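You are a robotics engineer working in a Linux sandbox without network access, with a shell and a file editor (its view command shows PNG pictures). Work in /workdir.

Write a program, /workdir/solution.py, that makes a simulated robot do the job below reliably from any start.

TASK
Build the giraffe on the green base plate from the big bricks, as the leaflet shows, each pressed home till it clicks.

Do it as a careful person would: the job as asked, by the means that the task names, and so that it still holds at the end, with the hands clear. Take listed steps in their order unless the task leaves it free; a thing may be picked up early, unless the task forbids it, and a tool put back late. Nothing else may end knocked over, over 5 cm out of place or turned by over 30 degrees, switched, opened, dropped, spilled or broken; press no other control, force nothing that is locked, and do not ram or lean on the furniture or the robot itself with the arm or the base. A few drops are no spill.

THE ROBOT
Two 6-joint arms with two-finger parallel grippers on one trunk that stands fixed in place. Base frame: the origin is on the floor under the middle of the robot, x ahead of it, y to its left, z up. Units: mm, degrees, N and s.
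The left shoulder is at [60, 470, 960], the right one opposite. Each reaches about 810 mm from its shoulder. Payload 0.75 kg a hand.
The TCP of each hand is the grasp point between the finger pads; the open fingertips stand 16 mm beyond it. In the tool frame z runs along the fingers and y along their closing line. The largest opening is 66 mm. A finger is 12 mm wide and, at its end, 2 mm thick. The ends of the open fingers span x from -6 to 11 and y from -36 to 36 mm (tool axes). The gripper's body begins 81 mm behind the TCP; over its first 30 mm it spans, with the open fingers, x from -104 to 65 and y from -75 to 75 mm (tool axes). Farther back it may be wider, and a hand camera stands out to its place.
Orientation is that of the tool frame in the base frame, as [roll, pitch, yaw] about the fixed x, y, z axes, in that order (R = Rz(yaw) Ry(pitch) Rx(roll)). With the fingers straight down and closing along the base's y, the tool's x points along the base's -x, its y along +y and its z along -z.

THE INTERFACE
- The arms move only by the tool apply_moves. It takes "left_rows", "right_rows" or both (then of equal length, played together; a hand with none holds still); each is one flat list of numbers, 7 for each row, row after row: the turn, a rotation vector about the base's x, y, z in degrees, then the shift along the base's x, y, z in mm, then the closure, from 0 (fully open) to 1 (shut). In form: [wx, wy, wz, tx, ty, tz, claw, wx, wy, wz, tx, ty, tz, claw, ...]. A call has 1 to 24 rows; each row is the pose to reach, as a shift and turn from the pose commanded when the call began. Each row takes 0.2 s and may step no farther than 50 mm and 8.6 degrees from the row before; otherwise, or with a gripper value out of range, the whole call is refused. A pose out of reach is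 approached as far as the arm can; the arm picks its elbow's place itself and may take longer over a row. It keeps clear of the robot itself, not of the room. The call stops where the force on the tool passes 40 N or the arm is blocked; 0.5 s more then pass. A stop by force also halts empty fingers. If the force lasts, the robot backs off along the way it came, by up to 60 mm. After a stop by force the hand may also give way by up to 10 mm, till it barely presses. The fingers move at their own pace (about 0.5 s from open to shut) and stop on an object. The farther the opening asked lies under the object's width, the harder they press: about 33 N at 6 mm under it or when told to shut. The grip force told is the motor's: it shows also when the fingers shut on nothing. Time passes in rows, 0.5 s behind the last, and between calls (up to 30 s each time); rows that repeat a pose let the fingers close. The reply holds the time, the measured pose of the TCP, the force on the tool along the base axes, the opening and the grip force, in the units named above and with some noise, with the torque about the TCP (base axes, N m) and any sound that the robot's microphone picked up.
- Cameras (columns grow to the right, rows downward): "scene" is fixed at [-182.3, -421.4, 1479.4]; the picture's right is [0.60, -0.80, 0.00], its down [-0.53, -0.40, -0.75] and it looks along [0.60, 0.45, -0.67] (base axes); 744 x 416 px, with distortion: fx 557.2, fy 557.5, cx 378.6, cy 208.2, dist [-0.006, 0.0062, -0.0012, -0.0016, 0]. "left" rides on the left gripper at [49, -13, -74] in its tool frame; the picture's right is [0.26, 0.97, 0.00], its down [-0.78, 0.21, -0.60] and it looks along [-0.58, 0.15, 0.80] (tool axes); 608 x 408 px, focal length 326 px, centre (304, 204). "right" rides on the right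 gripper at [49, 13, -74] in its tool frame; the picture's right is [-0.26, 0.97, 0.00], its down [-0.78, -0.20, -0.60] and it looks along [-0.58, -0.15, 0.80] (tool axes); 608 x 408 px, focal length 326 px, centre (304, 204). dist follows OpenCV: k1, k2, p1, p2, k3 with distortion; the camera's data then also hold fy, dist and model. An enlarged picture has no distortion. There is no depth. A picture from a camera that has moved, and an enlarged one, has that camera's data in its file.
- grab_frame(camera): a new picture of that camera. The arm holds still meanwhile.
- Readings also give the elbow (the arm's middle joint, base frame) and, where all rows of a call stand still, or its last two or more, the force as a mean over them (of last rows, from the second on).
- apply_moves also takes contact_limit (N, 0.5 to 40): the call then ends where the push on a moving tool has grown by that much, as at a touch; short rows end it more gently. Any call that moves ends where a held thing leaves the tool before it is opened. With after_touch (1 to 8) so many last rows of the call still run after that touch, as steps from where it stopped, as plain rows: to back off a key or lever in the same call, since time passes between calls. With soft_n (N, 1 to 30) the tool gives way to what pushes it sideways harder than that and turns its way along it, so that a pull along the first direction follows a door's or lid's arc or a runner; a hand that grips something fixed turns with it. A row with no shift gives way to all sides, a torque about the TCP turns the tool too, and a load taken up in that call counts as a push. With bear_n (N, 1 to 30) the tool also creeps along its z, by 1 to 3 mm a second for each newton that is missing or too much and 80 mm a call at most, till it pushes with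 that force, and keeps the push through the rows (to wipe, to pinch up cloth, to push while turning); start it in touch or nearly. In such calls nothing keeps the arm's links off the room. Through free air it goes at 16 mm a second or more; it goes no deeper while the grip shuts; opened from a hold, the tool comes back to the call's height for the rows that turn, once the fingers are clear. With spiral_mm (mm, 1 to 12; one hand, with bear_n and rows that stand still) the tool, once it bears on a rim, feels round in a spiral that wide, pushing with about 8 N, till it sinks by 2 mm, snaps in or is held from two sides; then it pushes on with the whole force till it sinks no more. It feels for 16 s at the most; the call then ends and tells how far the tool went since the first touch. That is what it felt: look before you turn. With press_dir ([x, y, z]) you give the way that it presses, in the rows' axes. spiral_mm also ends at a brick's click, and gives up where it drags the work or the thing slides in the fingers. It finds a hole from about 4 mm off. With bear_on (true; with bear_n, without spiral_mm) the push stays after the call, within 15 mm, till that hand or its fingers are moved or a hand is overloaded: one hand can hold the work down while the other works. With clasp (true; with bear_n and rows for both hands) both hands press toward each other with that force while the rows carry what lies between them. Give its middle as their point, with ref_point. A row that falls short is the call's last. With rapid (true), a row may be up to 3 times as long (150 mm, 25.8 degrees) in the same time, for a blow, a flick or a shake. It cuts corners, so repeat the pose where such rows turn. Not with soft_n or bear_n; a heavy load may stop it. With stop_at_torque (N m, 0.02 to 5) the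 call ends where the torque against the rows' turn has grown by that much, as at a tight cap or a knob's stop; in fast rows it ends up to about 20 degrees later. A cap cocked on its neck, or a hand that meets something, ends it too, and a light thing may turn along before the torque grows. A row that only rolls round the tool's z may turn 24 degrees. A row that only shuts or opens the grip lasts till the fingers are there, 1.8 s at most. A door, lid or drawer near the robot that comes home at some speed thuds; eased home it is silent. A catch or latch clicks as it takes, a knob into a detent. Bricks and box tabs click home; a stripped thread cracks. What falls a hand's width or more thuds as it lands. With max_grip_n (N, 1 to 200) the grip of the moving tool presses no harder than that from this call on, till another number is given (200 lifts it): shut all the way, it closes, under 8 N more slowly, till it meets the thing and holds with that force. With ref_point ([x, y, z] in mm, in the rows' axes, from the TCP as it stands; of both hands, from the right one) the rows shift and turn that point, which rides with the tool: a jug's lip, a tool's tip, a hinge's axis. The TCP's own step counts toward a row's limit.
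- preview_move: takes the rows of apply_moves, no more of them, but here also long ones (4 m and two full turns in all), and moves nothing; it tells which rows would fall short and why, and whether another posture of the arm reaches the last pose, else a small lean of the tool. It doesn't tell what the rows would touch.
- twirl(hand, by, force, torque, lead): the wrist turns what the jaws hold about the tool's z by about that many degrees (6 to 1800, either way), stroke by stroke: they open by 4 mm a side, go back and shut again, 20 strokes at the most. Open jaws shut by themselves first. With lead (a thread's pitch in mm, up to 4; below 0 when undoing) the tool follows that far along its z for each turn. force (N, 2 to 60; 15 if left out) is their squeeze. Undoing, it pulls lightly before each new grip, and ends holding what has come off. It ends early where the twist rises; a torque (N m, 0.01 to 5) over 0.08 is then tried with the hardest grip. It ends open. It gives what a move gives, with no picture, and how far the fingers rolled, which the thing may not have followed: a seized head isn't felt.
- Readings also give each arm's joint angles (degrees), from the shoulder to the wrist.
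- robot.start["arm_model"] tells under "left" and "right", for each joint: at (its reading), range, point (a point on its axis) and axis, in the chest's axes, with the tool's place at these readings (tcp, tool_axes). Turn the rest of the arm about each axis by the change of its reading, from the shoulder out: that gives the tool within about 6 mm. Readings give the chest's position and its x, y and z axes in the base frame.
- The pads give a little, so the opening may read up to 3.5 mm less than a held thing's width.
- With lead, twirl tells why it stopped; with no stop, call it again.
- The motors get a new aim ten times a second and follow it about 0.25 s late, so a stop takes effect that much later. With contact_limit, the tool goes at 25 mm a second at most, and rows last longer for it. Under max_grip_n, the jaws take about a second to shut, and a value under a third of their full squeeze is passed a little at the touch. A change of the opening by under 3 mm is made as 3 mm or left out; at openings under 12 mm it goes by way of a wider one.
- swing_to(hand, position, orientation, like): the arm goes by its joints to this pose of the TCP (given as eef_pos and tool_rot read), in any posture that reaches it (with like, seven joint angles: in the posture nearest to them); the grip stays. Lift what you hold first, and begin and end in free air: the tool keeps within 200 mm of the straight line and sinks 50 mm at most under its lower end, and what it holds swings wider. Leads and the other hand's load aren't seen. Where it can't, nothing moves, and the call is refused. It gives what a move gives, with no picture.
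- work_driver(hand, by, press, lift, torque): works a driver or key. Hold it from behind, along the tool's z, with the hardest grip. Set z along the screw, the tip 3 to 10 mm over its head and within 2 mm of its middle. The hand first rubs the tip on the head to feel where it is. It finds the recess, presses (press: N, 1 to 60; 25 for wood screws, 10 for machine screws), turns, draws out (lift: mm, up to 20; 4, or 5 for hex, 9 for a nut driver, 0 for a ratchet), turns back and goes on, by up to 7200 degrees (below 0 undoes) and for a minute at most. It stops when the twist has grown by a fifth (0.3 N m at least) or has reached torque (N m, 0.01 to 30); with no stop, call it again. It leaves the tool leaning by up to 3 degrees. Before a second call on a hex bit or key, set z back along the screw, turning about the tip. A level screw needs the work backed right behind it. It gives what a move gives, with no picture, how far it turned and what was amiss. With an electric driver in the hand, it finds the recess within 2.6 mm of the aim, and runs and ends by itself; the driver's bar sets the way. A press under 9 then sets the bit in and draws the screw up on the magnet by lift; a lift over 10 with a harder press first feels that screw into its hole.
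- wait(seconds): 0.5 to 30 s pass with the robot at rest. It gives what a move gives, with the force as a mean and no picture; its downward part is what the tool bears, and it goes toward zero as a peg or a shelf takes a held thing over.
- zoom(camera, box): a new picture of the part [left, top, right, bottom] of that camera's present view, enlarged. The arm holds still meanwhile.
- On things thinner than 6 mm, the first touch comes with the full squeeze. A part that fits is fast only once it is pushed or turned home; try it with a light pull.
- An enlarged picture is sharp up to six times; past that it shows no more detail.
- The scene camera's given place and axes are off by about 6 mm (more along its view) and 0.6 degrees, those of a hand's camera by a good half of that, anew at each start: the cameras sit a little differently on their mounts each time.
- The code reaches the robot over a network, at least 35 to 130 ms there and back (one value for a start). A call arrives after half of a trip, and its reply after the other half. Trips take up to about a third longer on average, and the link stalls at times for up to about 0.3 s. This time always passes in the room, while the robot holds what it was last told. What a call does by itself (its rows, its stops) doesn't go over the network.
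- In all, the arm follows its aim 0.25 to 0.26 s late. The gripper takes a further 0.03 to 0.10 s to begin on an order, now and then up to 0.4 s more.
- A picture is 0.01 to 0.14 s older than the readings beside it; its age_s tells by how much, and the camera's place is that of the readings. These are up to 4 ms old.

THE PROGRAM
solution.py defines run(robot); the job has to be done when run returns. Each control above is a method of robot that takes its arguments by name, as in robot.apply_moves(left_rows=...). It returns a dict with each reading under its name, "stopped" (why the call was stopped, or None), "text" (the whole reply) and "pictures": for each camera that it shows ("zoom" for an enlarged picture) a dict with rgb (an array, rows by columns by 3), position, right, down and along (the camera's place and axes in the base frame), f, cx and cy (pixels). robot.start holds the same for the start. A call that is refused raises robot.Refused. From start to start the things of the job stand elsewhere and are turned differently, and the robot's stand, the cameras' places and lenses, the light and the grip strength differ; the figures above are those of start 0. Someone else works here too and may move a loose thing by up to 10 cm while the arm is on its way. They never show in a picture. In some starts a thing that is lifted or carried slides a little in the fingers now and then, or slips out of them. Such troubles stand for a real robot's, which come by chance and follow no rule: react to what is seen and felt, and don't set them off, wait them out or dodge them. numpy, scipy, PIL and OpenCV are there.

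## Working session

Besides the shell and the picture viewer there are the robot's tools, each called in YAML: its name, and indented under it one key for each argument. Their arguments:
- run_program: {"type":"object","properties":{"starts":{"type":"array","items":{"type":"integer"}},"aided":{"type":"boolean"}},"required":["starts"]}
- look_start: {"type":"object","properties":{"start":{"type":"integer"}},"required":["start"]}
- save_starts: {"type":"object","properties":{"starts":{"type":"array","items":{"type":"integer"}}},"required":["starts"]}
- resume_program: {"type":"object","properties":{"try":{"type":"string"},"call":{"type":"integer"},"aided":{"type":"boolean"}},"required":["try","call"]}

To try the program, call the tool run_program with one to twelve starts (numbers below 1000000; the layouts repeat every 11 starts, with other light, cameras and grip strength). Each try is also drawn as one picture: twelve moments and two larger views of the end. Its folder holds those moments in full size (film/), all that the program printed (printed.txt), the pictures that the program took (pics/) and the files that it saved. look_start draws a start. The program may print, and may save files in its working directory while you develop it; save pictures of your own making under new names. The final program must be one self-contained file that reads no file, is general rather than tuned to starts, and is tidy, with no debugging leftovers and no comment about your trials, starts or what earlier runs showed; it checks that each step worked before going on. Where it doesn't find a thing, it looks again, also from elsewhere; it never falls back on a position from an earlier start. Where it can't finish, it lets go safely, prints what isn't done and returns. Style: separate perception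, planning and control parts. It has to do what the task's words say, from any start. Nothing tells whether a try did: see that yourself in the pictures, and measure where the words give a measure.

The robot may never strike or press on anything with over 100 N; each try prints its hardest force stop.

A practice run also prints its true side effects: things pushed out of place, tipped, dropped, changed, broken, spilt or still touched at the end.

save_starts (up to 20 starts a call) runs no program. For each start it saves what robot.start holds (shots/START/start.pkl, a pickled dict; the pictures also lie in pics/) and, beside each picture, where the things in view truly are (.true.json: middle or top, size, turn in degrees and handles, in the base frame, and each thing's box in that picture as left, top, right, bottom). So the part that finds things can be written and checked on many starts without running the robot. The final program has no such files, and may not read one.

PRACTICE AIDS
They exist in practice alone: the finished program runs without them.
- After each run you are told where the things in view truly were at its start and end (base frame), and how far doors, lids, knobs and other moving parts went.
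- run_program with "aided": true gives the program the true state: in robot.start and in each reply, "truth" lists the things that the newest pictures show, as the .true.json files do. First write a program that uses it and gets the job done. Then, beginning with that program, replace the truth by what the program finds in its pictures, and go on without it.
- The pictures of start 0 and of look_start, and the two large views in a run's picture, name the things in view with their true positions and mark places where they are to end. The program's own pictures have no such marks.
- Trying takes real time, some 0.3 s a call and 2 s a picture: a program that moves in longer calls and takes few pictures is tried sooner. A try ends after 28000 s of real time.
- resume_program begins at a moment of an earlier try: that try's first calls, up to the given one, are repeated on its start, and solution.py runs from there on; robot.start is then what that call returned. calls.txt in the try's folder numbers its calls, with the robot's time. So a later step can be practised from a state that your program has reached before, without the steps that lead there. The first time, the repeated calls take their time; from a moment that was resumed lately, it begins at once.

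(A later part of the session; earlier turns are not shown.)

```bash
cd /workdir && cat src/f_kin.py src/g_map.py src/h_eye.py
```

```text
# ---------------------------------------------------------------- planning: the arms' kinematics

class Chain:
    """Kinematics of one arm's six joints, from the model that the robot gives."""

    def __init__(self, start, hand):
        model = start["arm_model"][hand]
        chest = frame(np.array(start["chest axes"], float).T, start["chest position"])
        self.used = [i for i, axis in enumerate(model["axis"]) if norm(axis) > 0.5]
        self.rest = np.array(model["at"], float)[self.used]
        self.limits = np.array(model["range"], float)[self.used]
        self.points = carry(chest, np.array(model["point"])[self.used])
        axes = np.array(model["axis"], float)[self.used] @ chest[:3, :3].T
        self.axes = axes / np.linalg.norm(axes, axis=1, keepdims=True)
        u, _, vt = np.linalg.svd(np.array(model["tool_axes"], float).T)
        self.tool = chest @ frame(u @ vt, model["tcp"])
        self.shoulder, elbow, wrist = self.points[1], self.points[2], self.points[4]
        self.upper, self.fore = norm(elbow - self.shoulder), norm(wrist - elbow)
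        self.hand = norm(self.tool[:3, 3] - wrist)
        self.rest_bearing = heading(wrist - self.shoulder)
        self.rest_slopes = self._slopes(wrist)

    def _slopes(self, wrist):
        """Angles of upper arm and forearm from the vertical, elbow up, or None out of reach."""
        line = wrist - self.shoulder
        span = norm(line)
        if not abs(self.upper - self.fore) + 50 < span < self.upper + self.fore - 0.5:
            return None
        slope = math.atan2(norm(line[:2]), line[2])
        lift = math.acos((self.upper ** 2 + span ** 2 - self.fore ** 2) / (2 * self.upper * span))
        drop = math.acos((self.fore ** 2 + span ** 2 - self.upper ** 2) / (2 * self.fore * span))
        return np.degrees([slope - lift, slope + drop])

    def links(self, q):
        """The motion of each link from the model's posture."""
        turns = Rotation.from_rotvec(self.axes * (q - self.rest)[:, None], degrees=True).as_matrix()
        T, out = np.eye(4), []
        for R, point in zip(turns, self.points):
            T = T @ frame(R, point - R @ point)
            out.append(T)
        return out

    def forward(self, q):
        return self.links(q)[-1] @ self.tool

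    def jacobian(self, q):
        """Shift (mm) and turn (degrees) of the TCP for one degree of each joint."""
        links = self.links(q)
        tcp = (links[-1] @ self.tool)[:3, 3]
        axes = np.array([T[:3, :3] @ axis for T, axis in zip(links, self.axes)])
        points = np.array([carry(T, point) for T, point in zip(links, self.points)])
        return np.vstack([np.radians(np.cross(axes, tcp - points)).T, axes.T])

    def refine(self, q, T, rounds=3, damping=1e-6):
        for _ in range(rounds):
            J = self.jacobian(q)
            q = q + np.linalg.solve(J.T @ J + damping * np.eye(6), J.T @ difference(T, self.forward(q)))
        return q

    def solve(self, T):
        """Joint angles for a pose of the TCP (elbow up, wrist bent down), or None."""
        wrist = T[:3, 3] - self.hand * T[:3, 2]
        slopes = self._slopes(wrist)
        if slopes is None:
            return None
        q = self.rest.copy()
        q[0] += self.axes[0, 2] * wrap(heading(wrist - self.shoulder) - self.rest_bearing)
        upper, fore = slopes - self.rest_slopes
        q[1:3] += upper, fore - upper
        R = self.links(q)[2][:3, :3]
        roll, bend = R @ self.axes[3], R @ self.axes[4]
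        rest_z, z = R @ self.tool[:3, 2], T[:3, 2]
        outward = roll * np.sign(self.axes[3] @ (self.points[4] - self.points[2]))
        normal = np.cross(outward, z)
        q[3] += math.degrees(math.atan2(np.cross(bend, normal) @ roll, bend @ normal))
        q[4] += math.degrees(math.acos(np.clip(outward @ z, -1, 1)) - math.acos(np.clip(outward @ rest_z, -1, 1)))
        x = self.forward(q)[:3, 0]
        spin = math.degrees(math.atan2(np.cross(x, T[:3, 0]) @ z, x @ T[:3, 0]))
        q[5] = wrap(q[5] + spin * np.sign(self.axes[5] @ self.tool[:3, 2]))
        return q

def tool_pose(readings, hand):
    turn = Rotation.from_euler("xyz", readings[hand + "_tool_rot"], degrees=True)
    return frame(turn.as_matrix(), readings[hand + "_eef_pos"])


# ---------------------------------------------------------------- perception: the map

TABLE_GUESS = 750.0
JOINT_DOUBT = np.array([1.0, 1.0, 1.5, 3.0, 3.0, 4.0])
JOINT_DRIFT = np.array([0.04, 0.04, 0.05, 0.1, 0.1, 0.1])
MOUNT_DOUBT = np.array([0.7, 0.7, 1.0, 0.3, 0.3, 0.3])


class Map:
    """A Kalman filter over the table's height, the arms' reading errors and the places of the parts."""

    def __init__(self, chains, mounts):
        self.chains, self.mounts = chains, dict(mounts)
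        self.mean, self.spread, self.slots = np.zeros(0), np.zeros((0, 0)), {}
        self.reset("table", [TABLE_GUESS], [40.0])
        for hand in chains:
            self.reset(hand, np.zeros(12), np.concatenate([JOINT_DOUBT, MOUNT_DOUBT]))

    def reset(self, key, values, doubts):
        """Set some entries anew, free of all the others."""
        if key not in self.slots:
            self.slots[key] = len(self.mean) + np.arange(len(values))
            self.mean, self.spread = np.pad(self.mean, (0, len(values))), np.pad(self.spread, (0, len(values)))
        slot = self.slots[key]
        self.spread[slot, :] = self.spread[:, slot] = 0
        self.mean[slot], self.spread[slot, slot] = values, np.square(doubts)

    def loosen(self, key, doubts):
        slot = self.slots[key][:len(doubts)]
        self.spread[slot, slot] += np.square(doubts)

    def put(self, part, pose, doubts=(40.0, 40.0, 30.0)):
        self.reset(part, [pose[0, 3], pose[1, 3], heading(pose[:, 0])], doubts)

    @property
    def table(self):
        return self.mean[0]

    @property
    def table_doubt(self):
        return math.sqrt(self.spread[0, 0])

    def offsets(self, hand):
        """What has to be added to the joints' readings."""
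        return self.mean[self.slots[hand][:6]]

    def mount(self, hand):
        return nudge(self.mounts[hand], self.mean[self.slots[hand][6:]])

    def camera(self, hand, joints):
        return self.chains[hand].forward(joints + self.offsets(hand)) @ self.mount(hand)

    def pose(self, part):
        x, y, yaw = self.mean[self.slots[part]]
        return level(x, y, self.table, yaw)

    def weigh(self, hand, joints, part, fit):
        """What a part's pose as fitted in a hand camera's picture would change, and how surprising it is."""
        slot = np.concatenate([self.slots["table"], self.slots[hand], self.slots[part]])

        def predict(x):
            camera = self.chains[hand].forward(joints + x[1:7]) @ nudge(self.mounts[hand], x[7:13])
            return inverse(camera) @ level(x[13], x[14], x[0], x[15])

        turn = heading((inverse(predict(self.mean[slot])) @ fit.pose)[:, 0])
        seen = fit.pose @ level(0, 0, 0, wrap(turn, part.period) - turn)
        noise = 6 * np.linalg.inv(fit.information) + np.diag(np.repeat([0.4, 0.15], 3) ** 2)
        change = np.zeros(len(self.mean))
        for _ in range(2):
            x = (self.mean + change)[slot]
            expected = predict(x)
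            jacobian = np.zeros((6, len(self.mean)))
            jacobian[:, slot] = np.array([difference(predict(x + 0.1 * e), expected) for e in np.eye(16)]).T / 0.1
            miss = difference(seen, expected) + jacobian @ change
            total = jacobian @ self.spread @ jacobian.T + noise
            surprise = math.sqrt(miss @ np.linalg.solve(total, miss) / 6)
            total += noise * max(0.0, surprise ** 2 / 2 - 1)
            gain = np.linalg.solve(total, jacobian @ self.spread).T
            change = gain @ miss
        self.miss = miss  #dbg
        return surprise, change, gain @ total @ gain.T

    def observe(self, hand, joints, part, fit, limit):
        """Take in a fitted pose unless it is more surprising than the limit."""
        surprise, change, certainty = self.weigh(hand, joints, part, fit)
        self.surprise = surprise  #dbg
        if surprise < limit:
            self.mean, self.spread = self.mean + change, self.spread - certainty
        return surprise < limit

# ---------------------------------------------------------------- perception: the hand cameras and the site

GOOD_FIT = 0.62
SHARP_SCALE = 1.7


class Part:
    """One thing on the table; the base plate's model also holds what is built on it."""

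    def __init__(self, shape):
        self.shape, self.model, self.period = shape, model_of(shape), shape.period


class Load:
    """A part in a hand, with its pose in the tool's frame."""

    def __init__(self, hand, shape, hold):
        self.hand, self.shape, self.hold = hand, shape, hold


class Site:
    """What is known of the parts: those on the table (the last seen last), those built and the one in a hand."""

    def __init__(self, world):
        self.world, self.base = world, Part(BASE)
        self.parts, self.built, self.load = [], (), None
        self.footprints = np.zeros((0, 2))

    @property
    def loose(self):
        return [part for part in self.parts if part is not self.base]

    def missing(self):
        """How many parts of each shape are still to be found."""
        wanted = collections.Counter([BASE] + [step.shape for step in LEAFLET[len(self.built):]])
        wanted.subtract([part.shape for part in self.parts] + ([self.load.shape] if self.load else []))
        return wanted

    def solids_of(self, part):
        return [(shape, self.world.pose(part) @ T) for shape, T in part.model.parts]

    def solids(self, but=None):
        return [solid for part in self.parts if part is not but for solid in self.solids_of(part)]

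    def add(self, part):
        """Take a part for true, and drop older sightings that cannot be true as well."""
        place = self.world.pose(part)[:3, 3]
        self.parts = [other for other in self.parts if other is not part and (
            BASE in (part.shape, other.shape) or norm(self.world.pose(other)[:3, 3] - place) > 26)] + [part]
        if self.missing()[part.shape] < 0:
            self.forget(next(other for other in self.parts if other.shape is part.shape))

    def forget(self, part):
        self.parts = [other for other in self.parts if other is not part]

    def set_built(self, count):
        self.built = LEAFLET[:count]
        self.base.model = Model([(BASE, np.eye(4))] + [(done.shape, done.slot) for done in self.built])
        self.base.period = 360.0 if count else BASE.period

    def beyond(self, points):
        """How far the farthest of some points lies outside the known ground."""
        return float(outside(self.footprints, points[:, :2]).max()) if len(self.footprints) else 1000.0

    def note_ground(self):
        """Where parts stand there is table, and between them nothing else stands."""
        for part in self.parts:
            self.footprints = np.vstack([self.footprints, carry(self.world.pose(part), part.shape.foot)[:, :2]])
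        if len(self.footprints):
            self.footprints = cv2.convexHull(self.footprints.astype(np.float32))[:, 0].astype(float)


class Shot:
    """A hand camera's picture with the joints' readings that belong to it."""

    def __init__(self, picture, hand, joints, gap, world):
        self.view, self.hand, self.joints, self.world = View(picture), hand, joints, world
        self.view.blocked = finger_mask(self.view, world.mount(hand), gap)

    @property
    def camera(self):
        return self.world.camera(self.hand, self.joints)

    def masks(self):
        return colour_masks(self.view)

    def cover(self, solids):
        """The pixels that some solids, posed in the camera's frame, take up."""
        mask = np.zeros_like(self.view.blocked)
        for shape, T in solids:
            points = carry(T, shape.hull)
            if points[:, 2].min() > 10:
                mask |= fill(self.view, silhouette(self.view, points))
        return mask

    def in_camera(self, solids):
        back = inverse(self.camera)
        return [(shape, back @ T) for shape, T in solids]


class Eye:
    """Takes pictures with one hand's camera."""

    def __init__(self, arm, world):
        self.arm, self.world = arm, world
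        self.lens = View(arm.link.robot.start["pictures"][arm.hand])

    def shot(self, points=None):
        """A picture; enlarged about some points of the camera's frame if they are given."""
        arm, size = self.arm, np.array([self.lens.width, self.lens.height])
        share = 1.0
        if points is not None:
            pixels = self.lens.project(points).clip(0, size)
            share = max(((pixels.max(0) - pixels.min(0) + 40) / size).max(), 0.25)
        if share > 0.9:
            picture = arm.link.call("grab_frame", camera=arm.hand)["pictures"][arm.hand]
        else:
            corner = ((pixels.max(0) + pixels.min(0) - share * size) / 2).clip(0, size * (1 - share))
            box = [int(value) for value in (*corner, *(corner + share * size))]
            picture = arm.link.call("zoom", camera=arm.hand, box=box)["pictures"]["zoom"]
        return Shot(picture, arm.hand, arm.joints, arm.read("finger_gap"), self.world)
```

```bash
cd /workdir && cat src/i_scout.py src/k_arm.py
```

```text
# ---------------------------------------------------------------- perception: finding and measuring parts

class Scout:
    """Keeps the site's map true to what the hand cameras show."""

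    def __init__(self, site):
        self.site, self.world, self.trial = site, site.world, Part(RUMP)

    def look(self, eye, points=None):
        """A picture in which whatever the hand holds is blocked out."""
        shot, load = eye.shot(points), self.site.load
        if load and load.hand == shot.hand:
            held = shot.cover([(load.shape, inverse(self.world.mount(shot.hand)) @ load.hold)])
            shot.view.blocked |= grown(held, shot.view.f / 45)
        return shot

    def closer(self, eye, shot, points):
        """The same view, enlarged about some points of the base frame unless they are large enough already."""
        points = carry(inverse(shot.camera), points)
        return self.look(eye, points) if shot.view.f / points[:, 2].mean() < SHARP_SCALE else shot

    def sweep(self, eye, near=None):
        """Enter the parts in sight (or only those near a place), forget those that are gone; returns those seen."""
        shot, site, world = self.look(eye), self.site, self.world
        world.loosen(shot.hand, JOINT_DRIFT)

        def matters(place):
            return place is not None and self.is_telling(shot, place) and (near is None or norm(place[:2] - near[:2]) < 70)

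        seen = [part for part in site.parts if matters(world.pose(part)[:3, 3]) and self.track(eye, shot, part)]
        explained = shot.cover(shot.in_camera([solid for part in seen for solid in site.solids_of(part)]))
        for blob in sorted(find_blobs(shot.view, shot.masks), key=lambda b: (b.colour != "green", b.colour == "brown", -b.area)):
            place = ground_point(shot.view, shot.camera, blob.centre, world.table + BRICK_HEIGHT / 2)
            if matters(place) and explained[blob.mask].mean() < 0.5:
                seen.append(self.examine(eye, shot, blob))
        for part in site.parts:
            if part not in seen and self.is_gone(shot, part):
                log("gone", part.shape.name, world.pose(part)[:2, 3])  #dbg
                site.forget(part)
        return seen

    def is_telling(self, shot, place):
        """Beyond the known ground only steep views count, since the leaflet's drawings look like bricks seen aslant."""
        ray = place - shot.camera[:3, 3]
        return -ray[2] > norm(ray[:2]) * (0.6 if self.site.beyond(place[None]) < 15 else 1.0)

    def free_pixels(self, shot, part):
        """Where a known part would show in a picture, and what share of it that is."""
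        pose = inverse(shot.camera) @ self.world.pose(part)
        points = carry(pose, part.shape.hull)
        free = shot.cover([(part.shape, pose)]) & ~shot.view.blocked & ~shot.cover(shot.in_camera(self.site.solids(but=part)))
        return free, free.sum() / max(1.0, cv2.contourArea(silhouette(shot.view, points).astype(np.float32)))

    def is_gone(self, shot, part):
        free, share = self.free_pixels(shot, part)
        return share > 0.5 and shot.masks["bare"][free].mean() > 0.6

    def neighbours(self, shot, place, but=None):
        return shot.in_camera([(shape, T) for shape, T in self.site.solids(but) if norm(T[:2, 3] - place[:2]) < 130])

    def track(self, eye, shot, part):
        """Measure a known part about where it was; False if it does not show there."""
        world, pose = self.world, self.world.pose(part)
        if self.free_pixels(shot, part)[1] < 0.6:
            return False
        close = self.closer(eye, shot, np.vstack([carry(T, shape.hull) for shape, T in self.site.solids_of(part)]))
        others, guess = self.neighbours(shot, pose[:3, 3], part), inverse(shot.camera) @ pose
        guess = align(close.view, part.model, guess, 0.02 * guess[2, 3] + world.table_doubt, others)
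        fit = fit_model(close.view, part.model, guess, others=others)
        dump(close, [(part.model, fit.pose, others)])  #dbg
        found = (fit.score > GOOD_FIT + 0.08 and not self.is_offset(close, part, fit.pose, others)
                 and world.observe(shot.hand, shot.joints, part, fit, 2.5))
        log("  tracked", part.shape.name, found, round(fit.score, 2), round(getattr(world, "surprise", 0), 1), world.mean[world.slots[part]], truth(part.shape, world.pose(part)))  #dbg
        if found:
            self.site.add(part)
        return found

    def outlines(self, shot, blob):
        """The shapes that a patch may show, each with its outline."""
        leeway = 8 + 2 * self.world.table_doubt
        found = [(shape, fit_outline(shot.view, shot.camera, shape, blob, self.world.table, leeway))
                 for shape in SHAPES if shape.colour == blob.colour]
        if not found or max(found, key=lambda entry: entry[1].overlap)[1].in_sight < 0.87:
            return []
        return [(shape, outline) for shape, outline in found if outline.overlap > 0.5]

    def match(self, shot, shape, outline, others):
        """Fit a shape's model, starting from its outline; returns the fit with a merit that allows for its height."""
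        site, world, camera = self.site, self.world, shot.camera
        model, pose = site.base.model if shape is BASE else model_of(shape), outline.pose
        ray = carry(pose, (0, 0, shape.height / 2)) - camera[:3, 3]
        if shape is not BASE:
            pose = nudge(pose, np.r_[ray * (world.table - pose[2, 3]) / ray[2], 0, 0, 0])
        leeway = 6.0 if shape is BASE else 0.04 * norm(ray) + 1.5 * world.table_doubt
        fits = []
        for turn in (0, 90, 180, 270) if shape.sloped else (0, 180) if len(model.parts) > 1 else (0,):
            guess = pose @ level(0, 0, 0, turn)
            fit = fit_model(shot.view, model, align(shot.view, model, inverse(camera) @ guess, leeway, others), others=others)
            unturned = len(model.parts) > 1 and guess[:, 0] @ world.pose(site.base)[:, 0] > 0
            fits.append((fit.score + 0.03 * unturned, fit))
        merit, fit = max(fits, key=lambda entry: entry[0])
        if fit.score < GOOD_FIT:
            return -math.inf, fit
        world.put(self.trial, camera @ fit.pose)
        surprise = world.weigh(shot.hand, shot.joints, self.trial, fit)[0]
        return merit + 0.3 * outline.overlap - 0.04 * surprise ** 2, fit

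    def examine(self, eye, shot, blob):
        """Find out which part a patch shows and enter it in the map; None unless one shape clearly fits best."""
        outlines = self.outlines(shot, blob)
        if not outlines:
            return None
        close = self.closer(eye, shot, np.vstack([carry(outline.pose, shape.hull) for shape, outline in outlines]))
        place = outlines[0][1].pose[:3, 3]
        others = [(shape, T) for shape, T in self.neighbours(shot, place, self.site.base if blob.colour == "green" else None)
                  if norm((shot.camera @ T)[:2, 3] - place[:2]) > 26]
        found = sorted(((*self.match(close, shape, outline, others), shape) for shape, outline in outlines),
                       key=lambda entry: -entry[0])
        log("examine", blob.colour, place[:2].round(), [(s.name[-8:], round(f.score, 2), round(float(m), 2)) for m, f, s in found])  #dbg
        merit, fit, shape = found[0]
        part = self.site.base if shape is BASE else Part(shape)
        dump(close, [(part.model, fit.pose, others)])  #dbg
        if merit < 0.8 or len(found) > 1 and found[1][0] > merit - 0.05 or self.is_offset(close, part, fit.pose, others):
            return None
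        pose = shot.camera @ fit.pose
        part = next((known for known in self.site.loose
                     if known.shape is shape and norm(self.world.pose(known)[:2, 3] - pose[:2, 3]) < 26), part)
        self.world.put(part, pose)
        self.world.observe(shot.hand, shot.joints, part, fit, math.inf)
        log("  entered", shape.name, round(self.world.surprise, 1), self.world.mean[self.world.slots[part]], truth(shape, pose))  #dbg
        self.site.add(part)
        return part

    def is_offset(self, shot, part, pose, others):
        """Whether a fit is off by whole rows of studs: some are missing, or green lies outside the base plate."""
        model = part.model
        trace = Trace(shot.view, model, pose, model.visible(shot.view, pose, others))
        groups, agreement = model.groups[trace.index], trace.agreement(0.2 * trace.scale)[:, 0]
        studs = [agreement[groups == group].mean() for group in np.unique(groups[model.on_stud[trace.index]])
                 if (groups == group).sum() >= 26]
        own = shot.cover([(part.shape, pose)])
        stray = (shot.masks["green"] & grown(own, 12 * trace.scale) & ~grown(own, 2 * trace.scale)).sum()
        log("  offset?", len(studs), np.sort(studs)[:3], round(stray / (PITCH * trace.scale) ** 2, 2))  #dbg
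        return (np.sum(np.array(studs) < 0.3) > 1 + len(studs) / 20
                or part.shape is BASE and stray > 0.5 * (PITCH * trace.scale) ** 2)

    def in_hand(self, shot, load):
        """Measure how a part lies in the fingers; returns its pose in the camera's frame, or None."""
        mount = self.world.mount(load.hand)
        best = fit_model(shot.view, model_of(load.shape), inverse(mount) @ load.hold, (3.0, 1.5), (3.0, 3.0))
        for x, z, turn in itertools.product((0, -6, 6), (0, 6), (0, -10, 10)):
            if best.score > GOOD_FIT + 0.12:
                break
            guess = nudge(load.hold, np.array([x, 0, z, 0, turn, 0]))
            fit = fit_model(shot.view, model_of(load.shape), inverse(mount) @ guess, (4.0, 2.0), (5.0, 6.0))
            best = max(best, fit, key=lambda fit: fit.score)
        if best.score < GOOD_FIT - 0.07:
            dump(shot, [], "hand")  #dbg
            return None
        log(f"  in hand {best.score:.2f}", (mount @ best.pose)[:3, 3], "moved", difference(mount @ best.pose, load.hold))  #dbg
        load.hold = mount @ best.pose
        return best.pose

    def base_behind(self, shot, others=()):
        """Measure the base plate from near by, about where it was; others may hide some of it."""
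        base, world = self.site.base, self.world
        guess = align(shot.view, base.model, inverse(shot.camera) @ world.pose(base), 0.0, others)
        fit = fit_model(shot.view, base.model, guess, others=others)
        dump(shot, [(model_of(s), T, ()) for s, T in others] + [(base.model, fit.pose, others)])  #dbg
        if fit.score < GOOD_FIT or self.is_offset(shot, base, fit.pose, others):
            log("  base fit", fit.score)  #dbg
            return None
        world.loosen(base, [2.0, 2.0, 1.5])
        world.loosen(shot.hand, JOINT_DRIFT)
        world.observe(shot.hand, shot.joints, base, fit, 6.0)
        log(f"  base {fit.score:.2f} s {world.surprise:.1f}", world.mean[world.slots[base]])  #dbg
        return fit.pose

    def last_built(self, shot, base):
        """How far the highest corner of the part put on last stands over its place; None if it is not there."""
        step, earlier = self.site.built[-1], self.site.base.model.parts[:-1]
        fit = fit_model(shot.view, model_of(step.shape), base @ step.slot, (3.0, 1.5), (3.0, 3.0),
                        [(shape, base @ T) for shape, T in earlier if T[2, 3] == step.slot[2, 3]])
        if fit.score < GOOD_FIT - 0.12:
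            return None
        under = fit_model(shot.view, Model(earlier), base, (1.2,), others=[(step.shape, fit.pose)])
        place = (under.pose if under.score > GOOD_FIT else base) @ step.slot
        miss = carry(inverse(place) @ fit.pose, step.shape.corners) - step.shape.corners
        log(f"  inspect {fit.score:.2f}", miss.mean(0), round(miss[:, 2].max(), 2))  #dbg
        return miss[:, 2].max() if norm(miss.mean(0)[:2]) < 2.0 else None
# ---------------------------------------------------------------- control: one arm

DEAD_BAND = np.array([0.24, 0.72, 0.22, 0.14, 0.17, 0.2])
SAG = np.array([0.0, -1.1, -0.5, 0.0, 0.0, 0.0])
FINE_STEP = np.array([0.035, 0.04, 0.05, 0.04, 0.04, 0.15])
STIFFNESS = np.array([2.0, 4.5, 4.0, 1.0, 2.4, 0.5])


class Mishap(Exception):
    """Something did not go as planned; the job may go on after a new look."""


class Link:
    """The line to the robot; keeps the newest readings and counts the clicks heard."""

    def __init__(self, robot):
        self.robot, self.readings, self.clicks = robot, robot.start, 0

    def call(self, name, **arguments):
        try:
            reply = getattr(self.robot, name)(**arguments)
        except self.robot.Refused as refusal:
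            raise Mishap(f"{name} was refused: {refusal}") from refusal
        record(name, arguments, reply)  #dbg
        if "left_eef_pos" in reply:
            self.readings = reply
        self.clicks += any(line.startswith("heard") and "click" in line for line in reply["text"].splitlines())
        return reply


class Arm:
    """Moves one arm to true poses, allowing for its reading errors and each joint's dead band."""

    def __init__(self, link, hand, world):
        self.link, self.hand, self.world, self.chain = link, hand, world, world.chains[hand]
        self.aim, self.claw, self.middle = self.read_pose, 0.0, SAG.copy()

    def read(self, name):
        return self.link.readings[f"{self.hand}_{name}"]

    @property
    def gap(self):
        return self.read("finger_gap")

    @property
    def read_pose(self):
        return tool_pose(self.link.readings, self.hand)

    @property
    def joints(self):
        """The joints' readings, sharpened by the reading of the tool's pose."""
        told = np.array(self.read("joint angles"), float)[self.chain.used]
        J = self.chain.jacobian(told)
        return told + np.linalg.solve(J.T @ J + np.eye(6), J.T @ difference(self.read_pose, self.chain.forward(told)))

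    @property
    def pose(self):
        return self.chain.forward(self.joints + self.world.offsets(self.hand))

    @property
    def aimed_joints(self):
        return self.chain.refine(self.joints, self.aim, 4, 1e-3)

    def joints_for(self, T):
        q = self.chain.solve(T)
        if q is None:
            raise Mishap("a pose is out of reach")
        return self.chain.refine(q, T, 1, 1e-3) - self.world.offsets(self.hand)

    def play(self, aims):
        """Send joint aims as rows, with rows between where a step would be too long."""
        poses, last, before = [], self.aim, self.aimed_joints
        for q in aims:
            length = np.abs(self.chain.jacobian((q + before) / 2) @ (q - before))
            count = int(max(norm(length[:3]) / 40, norm(length[3:]) / 7)) + 1
            while True:
                rows = [self.chain.forward(before + (q - before) * (i + 1) / count) for i in range(count)]
                steps = [difference(B, A) for A, B in zip([last] + rows, rows)]
                if all(norm(step[:3]) < 48 and norm(step[3:]) < 8.3 for step in steps):
                    break
                count += 1
            poses, last, before = poses + rows, rows[-1], q
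        while poses:
            count = 1 + max(i for i, T in enumerate(poses[:24]) if i == 0 or norm(difference(T, self.aim)[3:]) < 170)
            steps = [difference(T, self.aim) for T in poses[:count]]
            rows = [float(value) for step in steps for value in (*step[3:], *step[:3], self.claw)]
            reply = self.link.call("apply_moves", **{self.hand + "_rows": rows})
            self.aim, poses = poses[count - 1], poses[count:]
            if reply["stopped"] or "out of reach" in reply["text"]:
                self.aim = self.read_pose
                raise Mishap(f"the {self.hand} arm stopped: {reply['stopped'] or 'out of reach'}")

    def swing(self, T):
        """Go by the joints to a pose as it reads; from then on the commanded pose is known exactly."""
        angles = Rotation.from_matrix(T[:3, :3]).as_euler("xyz", degrees=True)
        self.link.call("swing_to", hand=self.hand, position=T[:3, 3].tolist(), orientation=angles.tolist(),
                       like=self.read("joint angles"))
        self.aim, self.middle = T, SAG.copy()

    def learn(self, before, pushed):
        """Note where each joint's dead band lies, from how a move ended."""
        now = self.joints
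        lag, moved = self.aimed_joints - now, now - before
        surplus = (lag - self.middle) * pushed - DEAD_BAND
        surplus = np.where(moved * pushed < FINE_STEP, np.maximum(surplus, 0), surplus)
        share = 0.5 if np.abs(moved).max() < 8 else 0.8
        self.middle += pushed * surplus * [share, share, share, 0.25, 0.2, 0.25]

    def follow(self, goals, free=True):
        """Lead the joints through these angles, each aimed ahead by its dead band; free if nothing is touched."""
        start = rest = self.joints
        aim, pushed, aims = self.aimed_joints, np.zeros(6), []
        for goal in goals:
            moving = np.abs(goal - rest) > FINE_STEP
            pushed = np.where(moving, np.sign(goal - rest), pushed)
            aim = np.where(moving, goal + self.middle + pushed * DEAD_BAND, aim)
            rest = np.where(moving, goal, rest)
            aims.append(aim)
        self.play(aims + [aim] * 2)
        if free:
            self.learn(np.where((rest - start) * pushed > 0, start, self.joints - pushed), pushed)

    def go(self, *poses, pace=40.0, free=True):
        """Move the TCP along straight lines through true poses, slowing down at the end."""
        way, last = [], self.pose
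        for T in poses:
            step = difference(T, last)
            count = int(max(norm(step[:3]) / pace, norm(step[3:]) / 7)) + 1
            way += [nudge(last, step * (i + 1) / count) for i in range(count)]
            last = T
        if norm(step[:3]) / count > 12:
            way.insert(-1, nudge(last, -0.3 * step / count))
        self.follow([self.joints_for(T) for T in way], free)

    def point_jacobian(self, point):
        """Shift of a point of the tool and turn of the tool for one degree of each joint."""
        J = self.chain.jacobian(self.joints + self.world.offsets(self.hand))
        return np.vstack([J[:3] + np.radians(np.cross(J[3:].T, self.pose[:3, :3] @ point)).T, J[3:]])

    def trim(self, point, shift, turn, free=True):
        """Shift a point of the tool sideways and turn the tool about the vertical, by the wrist alone."""
        change = np.linalg.solve(self.point_jacobian(point)[[0, 1, 5], 3:], [*shift[:2], turn])
        self.follow([self.joints + np.append(np.zeros(3), change)], free)

    def push_aims(self, point, force):
        """How far the joints' aims must lead for a point of the tool to push down with a force."""
        return -force * np.degrees(self.point_jacobian(point)[2]) / 1000 / STIFFNESS

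    def ease(self):
        """Aim so that the hand rests where it is without pushing."""
        self.play([self.joints + self.middle] * 2)

    def grip(self, gap):
        self.claw = 1 - min(gap, OPENING) / OPENING
        self.play([self.aimed_joints])
```

```bash
cd /workdir && cat src/j_plan.py; cat src/dbg.py dbg.py 2>/dev/null; cat make.py show.sh replay.py ed.py
```

```text
# ---------------------------------------------------------------- planning: grasps, places and ways

OPENING = 66.0
FINGER_PLAY = 14.0
TALLEST_THING = 240.0
SAFE_OVERHANG = 52.0
LEANS = (0, 15, 24, 32, 40)
SHOULDER_LIMIT = 66.0
GRIP_HEIGHT = 8.0
STRAIGHTEST_ELBOW = 22.0

Grasp = collections.namedtuple("Grasp", "cost hand turn hold gap key")
Rake = collections.namedtuple("Rake", "hand touch shift")


@functools.lru_cache(None)
def hand_points(hand, gap):
    """Points on the outside of a gripper in its tool's frame: fingers, rail, cameras and wrist."""
    points = []
    for back in (0, 6, 12, 20, 30, 42, 56, 70):
        xs = np.linspace(max(-0.9 - 0.35 * back, -22), min(9 + 0.2 * back, 24), 3)
        ys = gap / 2 + np.array([0, 2 + min(0.445 * back, 26)])
        points += itertools.product(xs, [*ys, *-ys], [TIP_DEPTH - back])
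    side = -13 if hand == "left" else 13
    points += itertools.product((-28, 3, 34), np.linspace(-75, 75, 9), (-75, -105))
    points += itertools.product((42, 62), (side - 11, side + 11), (-64, -86))
    points += itertools.product(np.linspace(-104, -44, 4), (-26, 0, 26), (-81, -111, -140))
    points += itertools.product((-35, 0, 35), (-35, 0, 35), (-130, -160, -190, -220))
    return np.array(points, float)


def upright_tool(shape, turn=0.0):
    """The tool's pose in a part's frame when it holds the part from straight above."""
    return level(0, 0, TIP_DEPTH + (GRIP_HEIGHT if shape.height == BRICK_HEIGHT else 1.5)) @ pointing_down(turn)


def clearance(points, solids):
    return min((float(shape.distance(carry(inverse(T), points)).min()) for shape, T in solids), default=100.0)


def excess(value, limit):
    return max(0.0, value - limit)


class Planner:
    """Decides which hand takes what, how, and by which way. Nothing is known of the room beside the parts, so the
    grippers are kept as far as can be over the ground between the parts."""

    def __init__(self, site):
        self.site, self.world, self.chains = site, site.world, site.world.chains
        self.failures, self.shift_plan = collections.Counter(), None

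    def joints(self, hand, T, reserve=0.0):
        """The joints' readings at a true pose, or None if it is not well within reach."""
        chain = self.chains[hand]
        q = chain.solve(T)
        if q is None:
            return None
        q = q - self.world.offsets(hand)
        inside = (q > chain.limits[:, 0] + 8).all() and (q < chain.limits[:, 1] - [8, 0, 8, 8, 8, 8]).all()
        return q if inside and q[1] < SHOULDER_LIMIT - reserve and q[2] > STRAIGHTEST_ELBOW + reserve else None

    def bearing(self, hand, place):
        return heading(place - self.chains[hand].shoulder)

    def overhang(self, points):
        """How far the points that are low enough to meet something lie outside the known ground."""
        low = points[points[:, 2] < self.world.table + TALLEST_THING]
        return self.site.beyond(low) if len(low) else 0.0

    def risk(self, hand, T, gap, solids, least=1.5):
        """A cost for the gripper's standing at a pose, or None where it would touch something."""
        points = carry(T, hand_points(hand, round(gap)))
        room = clearance(points, solids)
        if room < least or points[points[:, 2] > T[2, 3] + 5, 2].min() < self.world.table + 1:
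            return None
        return 8 * excess(8, room) + 2 * excess(self.overhang(points), SAFE_OVERHANG)

    def grasps(self, hand, shape, pose, solids, upright=False):
        """The ways for a hand to take a part, best first; upright ones only if it is to be built in."""
        found = []
        if norm(pose[:2, 3] - self.chains[hand].shoulder[:2]) > (610 if upright else 730):
            return found
        for turn, lean in itertools.product((0, 90, 180, 270), (0,) if upright else LEANS):
            gap = shape.width(turn) + FINGER_PLAY
            if gap > OPENING or turn % 180 and shape.period > 90 and (upright or shape.sloped):
                continue
            tool = pointing_down(turn, lean)
            lowest = carry(tool, [(9, 0, TIP_DEPTH), (-0.9, 0, TIP_DEPTH)])[:, 2].min()
            pad = carry(tool, (PAD_MIDDLE, 0, TIP_DEPTH - 5))
            tool[:3, 3] = -pad[0], -pad[1], (1.5 if shape.height < BRICK_HEIGHT else 4.0 if lean else GRIP_HEIGHT) - lowest
            T = pose @ tool
            if self.joints(hand, T) is None or self.joints(hand, raised(T, 45)) is None:
                continue
            risk, key = self.risk(hand, T, gap, solids), (hand, shape, *np.round(T[:2, 3] / 15), round(T[0, 0]), round(T[1, 0]), lean)
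            if risk is not None:
                cost = risk + lean + 10 * (gap > 50) + 60 * self.failures[key]
                found.append(Grasp(cost, hand, turn, inverse(tool), gap, key))
        return sorted(found, key=lambda grasp: grasp.cost)

    def seating(self, hand, step, hold, base, reserve=0.0):
        """The best (cost, turn) for pressing a held part onto its place, or None."""
        earlier = LEAFLET[:[other is step for other in LEAFLET].index(True)]
        solids = [(BASE, base)] + [(other.shape, base @ other.slot) for other in earlier]
        found = []
        for turn in np.arange(0, 360, step.shape.period):
            T = base @ step.slot @ level(0, 0, 0, turn) @ inverse(hold)
            q = self.joints(hand, T, reserve)
            if q is None or tilt_of(T) < 168 or self.joints(hand, raised(T, 28)) is None:
                continue
            risk = self.risk(hand, T, 2 * step.shape.half[1] + FINGER_PLAY, solids, 0.3)
            if risk is not None and (step.shape.period == 90 or abs(hold[1, 1]) > 0.8):
                found.append((risk + 0.05 * abs(q[5]) + 2 * excess(35, q[2]), turn))
        return min(found, default=None)

    def builders(self, step, base, reserve=1.8):
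        """The (hand, turn) of the upright grasps with which a step's place can be reached."""
        turns = np.arange(0, step.shape.period, 180)
        ways = [(hand, turn) for hand in self.chains for turn in turns
                if self.seating(hand, step, inverse(upright_tool(step.shape, turn)), base, reserve)]
        return [(hand, turn + more) for hand, turn in ways for more in np.arange(0, 360, step.shape.period)]

    def finished(self, base, count=len(LEAFLET)):
        """The solids that the steps still to come, up to a count, will add."""
        return [(step.shape, base @ step.slot) for step in LEAFLET[len(self.site.built):count]]

    def direct_grasps(self, shape, pose, solids, builders):
        return [grasp for hand in dict(builders) for grasp in self.grasps(hand, shape, pose, solids, upright=True)
                if (hand, grasp.turn) in builders]

    def moves_needed(self, shape, pose, solids, builders):
        """How often a part at a pose has to be set down before it can be built in (3: no hand can take it), and a cost."""
        for count in range(3):
            hands = [hand for hand in self.chains if (hand in dict(builders)) == (count == 1)]
            grasps = ([grasp for hand in hands for grasp in self.grasps(hand, shape, pose, solids)] if count
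                      else self.direct_grasps(shape, pose, solids, builders))
            if grasps:
                return count, min(grasp.cost for grasp in grasps)
        return 3, 0.0

    def resting_place(self, hand, shape, hold, start, solids, builders, worst):
        """A free pose on the table from which the part needs the fewest moves, worst at the most, or None."""
        ground = self.site.footprints
        front = np.c_[np.full(len(ground), ground[:, 0].min()), ground[:, 1].clip(None, ground[:, 1].max() - 120)]
        ground = cv2.convexHull(np.vstack([ground, front]).astype(np.float32))[:, 0].astype(float)
        grid = np.array(list(itertools.product(*(np.arange(low, high, 12.0) for low, high in zip(ground.min(0), ground.max(0))))))
        grid = np.c_[grid, np.full(len(grid), self.world.table + 2)][outside(ground, grid) < -18]
        room = np.min([s.distance(carry(inverse(T), grid)) for s, T in solids], 0) - shape.half[1]
        reach = np.min([np.linalg.norm((grid - self.chains[h].shoulder)[:, :2], axis=1) for h in dict(builders) or self.chains], 0)
        own = np.linalg.norm((grid - self.chains[hand].shoulder)[:, :2], axis=1)
        cost = 0.15 * np.linalg.norm(grid - start, axis=1) + 3 * (35 - room).clip(0) + 2 * (reach - 565).clip(0)
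        tool_yaw, best = heading(-inverse(hold)[:3, 0]), (math.inf, None)
        span = 600 + 200 * math.sin(math.radians(180 - tilt_of(hold)))
        for index in [i for i in np.argsort(cost) if room[i] > 14 and own[i] < span][:250]:
            if cost[index] > best[0]:
                break
            for swing in (0, -30, 30, -60, 60, -90, 90, -135, 135):
                pose = level(*grid[index, :2], self.world.table, self.bearing(hand, grid[index]) + swing - tool_yaw)
                T = pose @ inverse(hold)
                if self.joints(hand, T, 0.5) is None or self.joints(hand, raised(T, 45)) is None:
                    continue
                risk = self.risk(hand, T, shape.width(tool_yaw) + FINGER_PLAY, solids, 4.0)
                if risk is None or clearance(carry(pose, shape.foot) + [0, 0, 2], solids) < 12:
                    continue
                moves, effort = self.moves_needed(shape, pose, solids, builders)
                total = cost[index] + 0.5 * risk + 0.5 * effort + 400 * moves + 0.1 * abs(swing)
                if moves <= worst and total < best[0]:
                    best = total, pose
        return best[1]

    def stance(self, step, hand, tool):
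        """A hand and its pose over a step's place, as near as can be to the hand and the tool's pose given."""
        place = self.world.pose(self.site.base) @ step.slot
        poses = [(other, place @ upright_tool(step.shape, turn)) for other in self.chains for turn in (0, 90, 180, 270)]
        poses = [(other, T) for other, T in poses if self.joints(other, T) is not None
                 and self.joints(other, raised(T, 28)) is not None and (step.shape.period == 90 or abs(T[:3, 0] @ place[:3, 0]) > 0.9)]
        return min(poses, key=lambda entry: 200 * (entry[0] != hand) + norm(difference(entry[1], tool)[3:]), default=None)

    def base_shift(self):
        """The least shift of the base plate that brings all places within reach, with the parts in its way."""
        base, steps = self.world.pose(self.site.base), LEAFLET[len(self.site.built):]
        if all(self.builders(step, base, 1.8 if self.site.built else 4.0) for step in steps):
            return np.zeros(3), []
        if self.shift_plan and norm(difference(base, self.shift_plan[0])) < 5:
            return self.shift_plan[1], self.in_way(self.shift_plan[1])
        best = math.inf, np.zeros(3)
        for hand, swing in itertools.product(self.chains, (0, -25, 25, -50, 50)):
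            for length in np.arange(8, min(best[0], 260), 8):
                shift = -length * towards(self.bearing(hand, base[:3, 3]) + swing)
                goal = frame(base[:3, :3], base[:3, 3] + shift)
                if all(self.builders(step, goal, 5.5) for step in steps):
                    cost = length + 25 * len(self.in_way(shift)) + 3 * excess(self.overhang(carry(goal, BASE.foot)), 25)
                    best = min(best, (cost, shift), key=lambda entry: entry[0])
                    break
        self.shift_plan = base, best[1]
        return best[1], self.in_way(best[1])

    def in_way(self, shift):
        return [part for part in self.site.loose
                if clearance(carry(self.world.pose(part), part.shape.foot) + [0, 0, 2], self.swept(shift)) < 7]

    def swept(self, shift):
        base = self.world.pose(self.site.base)
        return [(BASE, frame(base[:3, :3], base[:3, 3] + share * shift)) for share in (0.33, 0.67, 1.0)]

    def rake(self, part, shift=None):
        """How shut fingertips can draw a part over the table: by a shift, or else toward the nearer shoulder."""
        pose, shape, best = self.world.pose(part), part.shape, (math.inf, None)
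        lanes = itertools.product((-48, -16, 16, 48), (-32, 32)) if shape is BASE else [(6 * shape.sloped, 0)]
        solids = [(s, T) for s, T in self.site.solids() if norm(T[:3, 3] - pose[:3, 3]) > 1]
        for (x, y), hand, lean, swing in itertools.product(lanes, self.chains, (*LEANS, 46), (0, -35, 35)):
            spot = carry(pose, (x, y, shape.height))
            bearing = self.bearing(hand, spot)
            pull = -30 * towards(bearing) if shift is None else shift
            tool = pointing_down(bearing + swing, lean)
            tool[:3, 3] = spot - carry(tool, (PAD_MIDDLE + 2.5 * (lean > 0), 0, TIP_DEPTH))
            tool[2, 3] += spot[2] - carry(tool, (9, 0, TIP_DEPTH))[2]
            if any(self.joints(hand, T) is None for T in (raised(tool, -3), raised(tool, 30), nudge(tool, np.r_[pull, 0, 0, 0]))):
                continue
            risk = self.risk(hand, tool, 0, solids, 5.0)
            if risk is not None:
                cost = risk + lean + 0.2 * abs(swing) + 0.5 * abs(np.cross(spot - pose[:3, 3], pull)[2]) / norm(pull)
                best = min(best, (cost, Rake(hand, tool, pull)), key=lambda entry: entry[0])
        return best[1]

    def viewpoint(self, hand, place, height, swing=0.0):
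        """A safe pose, about this high over the table, that shows a place of the table clear of the fingers."""
        mount = self.world.mount(hand)
        ray = mount[:3, :3] @ [0.0, -0.33, 1.0]
        for lean, yaw in itertools.product((0, 15, 30, 42), (swing, swing + self.bearing(hand, place))):
            T = pointing_down(yaw, lean)
            eye, down = carry(T, mount[:3, 3]), T[:3, :3] @ ray
            T[:3, 3] = np.append(place[:2], self.world.table) - eye + down * (height + eye[2]) / down[2]
            if self.joints(hand, T, 2.0) is not None and self.risk(hand, T, OPENING, self.site.solids(), 20.0) == 0:
                return T
        return None

    def route(self, hand, start, goal, gap):
        """Joint angles to pass from one pose to another, as low as is clear of everything."""
        chain, offsets, load, solids = self.chains[hand], self.world.offsets(hand), self.site.load, self.site.solids()
        points = hand_points(hand, round(gap))
        if load and load.hand == hand:
            points = np.vstack([points, carry(load.hold, load.shape.foot)])
        ends = [carry(T, points) for T in (start, goal)]
        room = min(15.0, *(clearance(end, solids) - 1 for end in ends))
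        overhang = max(SAFE_OVERHANG, *map(self.overhang, ends)) + 3
        middle = self.site.footprints.mean(0) if len(self.site.footprints) else goal[:2, 3]
        lowest, best = min(start[2, 3], goal[2, 3]), (math.inf, None)
        for lift, inward in itertools.product((0, 20, 45, 75, 110, 150, 200, 260), (0, 50, 100)):
            if lift + inward > best[0]:
                continue
            first, last = (raised(T, max(0, lowest + lift - T[2, 3])) for T in (start, goal))
            vias = [first, last]
            if inward:
                vias[1:1] = [nudge(T, np.r_[inward * towards(heading(middle - T[:2, 3])), 0, 0, 0]) for T in (first, last)]
            way = [chain.solve(T) for T in (start, *vias, goal)]
            if any(q is None or q[2] < STRAIGHTEST_ELBOW - 8 or q[1] > SHOULDER_LIMIT + 2 for q in way[1:-1]):
                continue
            passed = [carry(chain.forward(a + share * (b - a)), points) for a, b in zip(way, way[1:])
                      for share in np.linspace(0, 1, 2 + int(np.abs(b - a) @ [0.5, 0.5, 0.4, 0.2, 0.2, 0.1]))]
            passed = np.vstack(passed)
            cost = (lift + inward + 60 * excess(room, clearance(passed, solids))
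                    + 15 * excess(self.overhang(passed), overhang))
            best = min(best, (cost, [q - offsets for q in way[1:]]), key=lambda entry: entry[0])
        log("  route", hand, round(best[0]))  #dbg
        return best[1]

# development hooks, appended to the program for practice runs only
import sys as _sys, pickle as _pickle, atexit as _atexit, time as _time, os as _os
np.set_printoptions(linewidth=200,suppress=True,precision=2)
_D={'log':[],'n':0,'truth':{},'out':None,'t':0,'pic':0}
def log(*a):
    if _D['out']: print(f"[{len(_D['log'])}]",*a,file=_D['out'],flush=True)
_print=print
def print(*a,**k):
    _print(*a,**k)
    if not k: log('PRINT',*a)
def shape_of(name):
    if 'base' in name: return BASE
    if 'building' in name: return CAP
    if 'sloped' in name: return RUMP
    if 'six' in name: return BODY
    if 'three' in name: return HEAD
    if 'brick' in name: return {'b':BROWN,'y':YELLOW,'o':ORANGE}[name[0]]
def begin(robot):
    _D['out']=open('out.txt','w'); _D['t']=_time.time(); record('start',{},robot.start); _D['log'].clear(); _D['start']={k:v for k,v in robot.start.items()}
    _atexit.register(end)
def end():
    log('real time',round(_time.time()-_D['t']),'cpu',round(_time.process_time())); _pickle.dump((_D['start'],_D['log']),open('log.pkl','wb'))
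def record(name,kw,r):
    _D['log'].append((name,kw,{k:v for k,v in r.items() if k!='pictures'}))
    if r.get('truth') and r.get('pictures'): _D['truth']=r['truth']
    if name in('apply_moves','swing_to'):
        ex=[l for l in r['text'].split('\n') if not l.startswith(('left','right','t:','chest','stops so far'))]
        if ex or r['stopped']: log('   !!',r['stopped'],ex)
def truth(shape,pose):
    L=[t for t in _D['truth'] if shape_of(t['name']) is shape]
    if not L: return ''
    t=min(L,key=lambda t:norm(pose[:2,3]-t['centre'][:2]))
    return f"err {pose[:2,3]-t['centre'][:2]} {wrap(heading(pose[:,0])-t['yaw']-180*shape.sloped,shape.period):.1f}"
def draw(view,model,pose,img=None,col=(255,0,255),others=()):
    img=view.rgb.copy() if img is None else img
    if pose is None: return img
    idx=model.visible(view,pose,others)
    for u,v in view.project(carry(pose,model.points[idx])): img[int(round(v)),int(round(u))]=col
    return img
def dump(shot,items,tag=''):
    if not _D['out']: return
    img=shot.view.rgb.copy()
    for m,P,o in items: img=draw(shot.view,m,P,img,others=o)
    _os.makedirs('v',exist_ok=True); cv2.imwrite(f"v/{len(_D['log']):04d}{tag}.jpg",img[...,::-1],[cv2.IMWRITE_JPEG_QUALITY,90])
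import glob,sys,re
def source(debug):
    parts=[open(f).read().strip('\n') for f in ['/workdir/src/_head.py']+sorted(glob.glob('/workdir/src/[a-z]_*.py'))]
    s='\n\n\n'.join(parts)+'\n'
    if debug: return s+'\n\n'+open('/workdir/dbg.py').read()
    return ''.join(l for l in s.splitlines(True) if not l.rstrip().endswith('#dbg'))
if __name__=='__main__': open('/workdir/solution.py','w').write(source('final' not in sys.argv))
#!/bin/bash
# short digest of a try's log
grep -v "examine\|route\|entered\|offset?\|in hand\|  base 0\|   at \|  gap\|push\|grasp miss" $1/out.txt | cut -c1-${2:-130}
# replays a recorded try through the program that made it
import pickle,glob,json,os,sys,numpy as np
from PIL import Image
class Done(BaseException): pass
def picture(path):
    d=json.load(open(path+'.json')); d=d.get('camera',d) if 'f' not in d else d
    d=dict(d); d['rgb']=np.array(Image.open(path+'.png').convert('RGB')); return d
class Fake:
    class Refused(Exception): pass
    def __init__(s,run,stop=10**9):
        s.run=run; s.start,s.log=pickle.load(open(run+'/log.pkl','rb')); s.n=0; s.stop=stop
        s.pics=sorted(glob.glob(run+'/pics/*.png'),key=lambda f:int(os.path.basename(f).split('_')[0]))
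        s.bynum=dict(zip([i+1 for i,e in enumerate(s.log) if e[0] in('grab_frame','zoom')],[f[:-4] for f in s.pics[3:]]))
    def __getattr__(s,name):
        def call(**kw):
            if s.n>=min(len(s.log),s.stop): raise Done
            nm,k,r=s.log[s.n]; s.n+=1
            assert nm==name,(s.n,nm,name)
            r=dict(r)
            if name in('grab_frame','zoom'):
                r['pictures']={('zoom' if name=='zoom' else kw['camera']):picture(s.bynum[s.n])}
            return r
        return call
def program(run):
    src=open(run+'/solution.py').read(); g={'__name__':'prog'}
    exec(compile(src,run+'/solution.py','exec'),g); return g
def sub(f,a,b):
    p='/workdir/src/'+f; s=open(p).read(); assert s.count(a)>=1,(f,a); open(p,'w').write(s.replace(a,b))
def between(f,a,b,new):
    p='/workdir/src/'+f; s=open(p).read(); i=s.index(a); j=s.index(b,i) if b else len(s); open(p,'w').write(s[:i]+new+s[j:])
```

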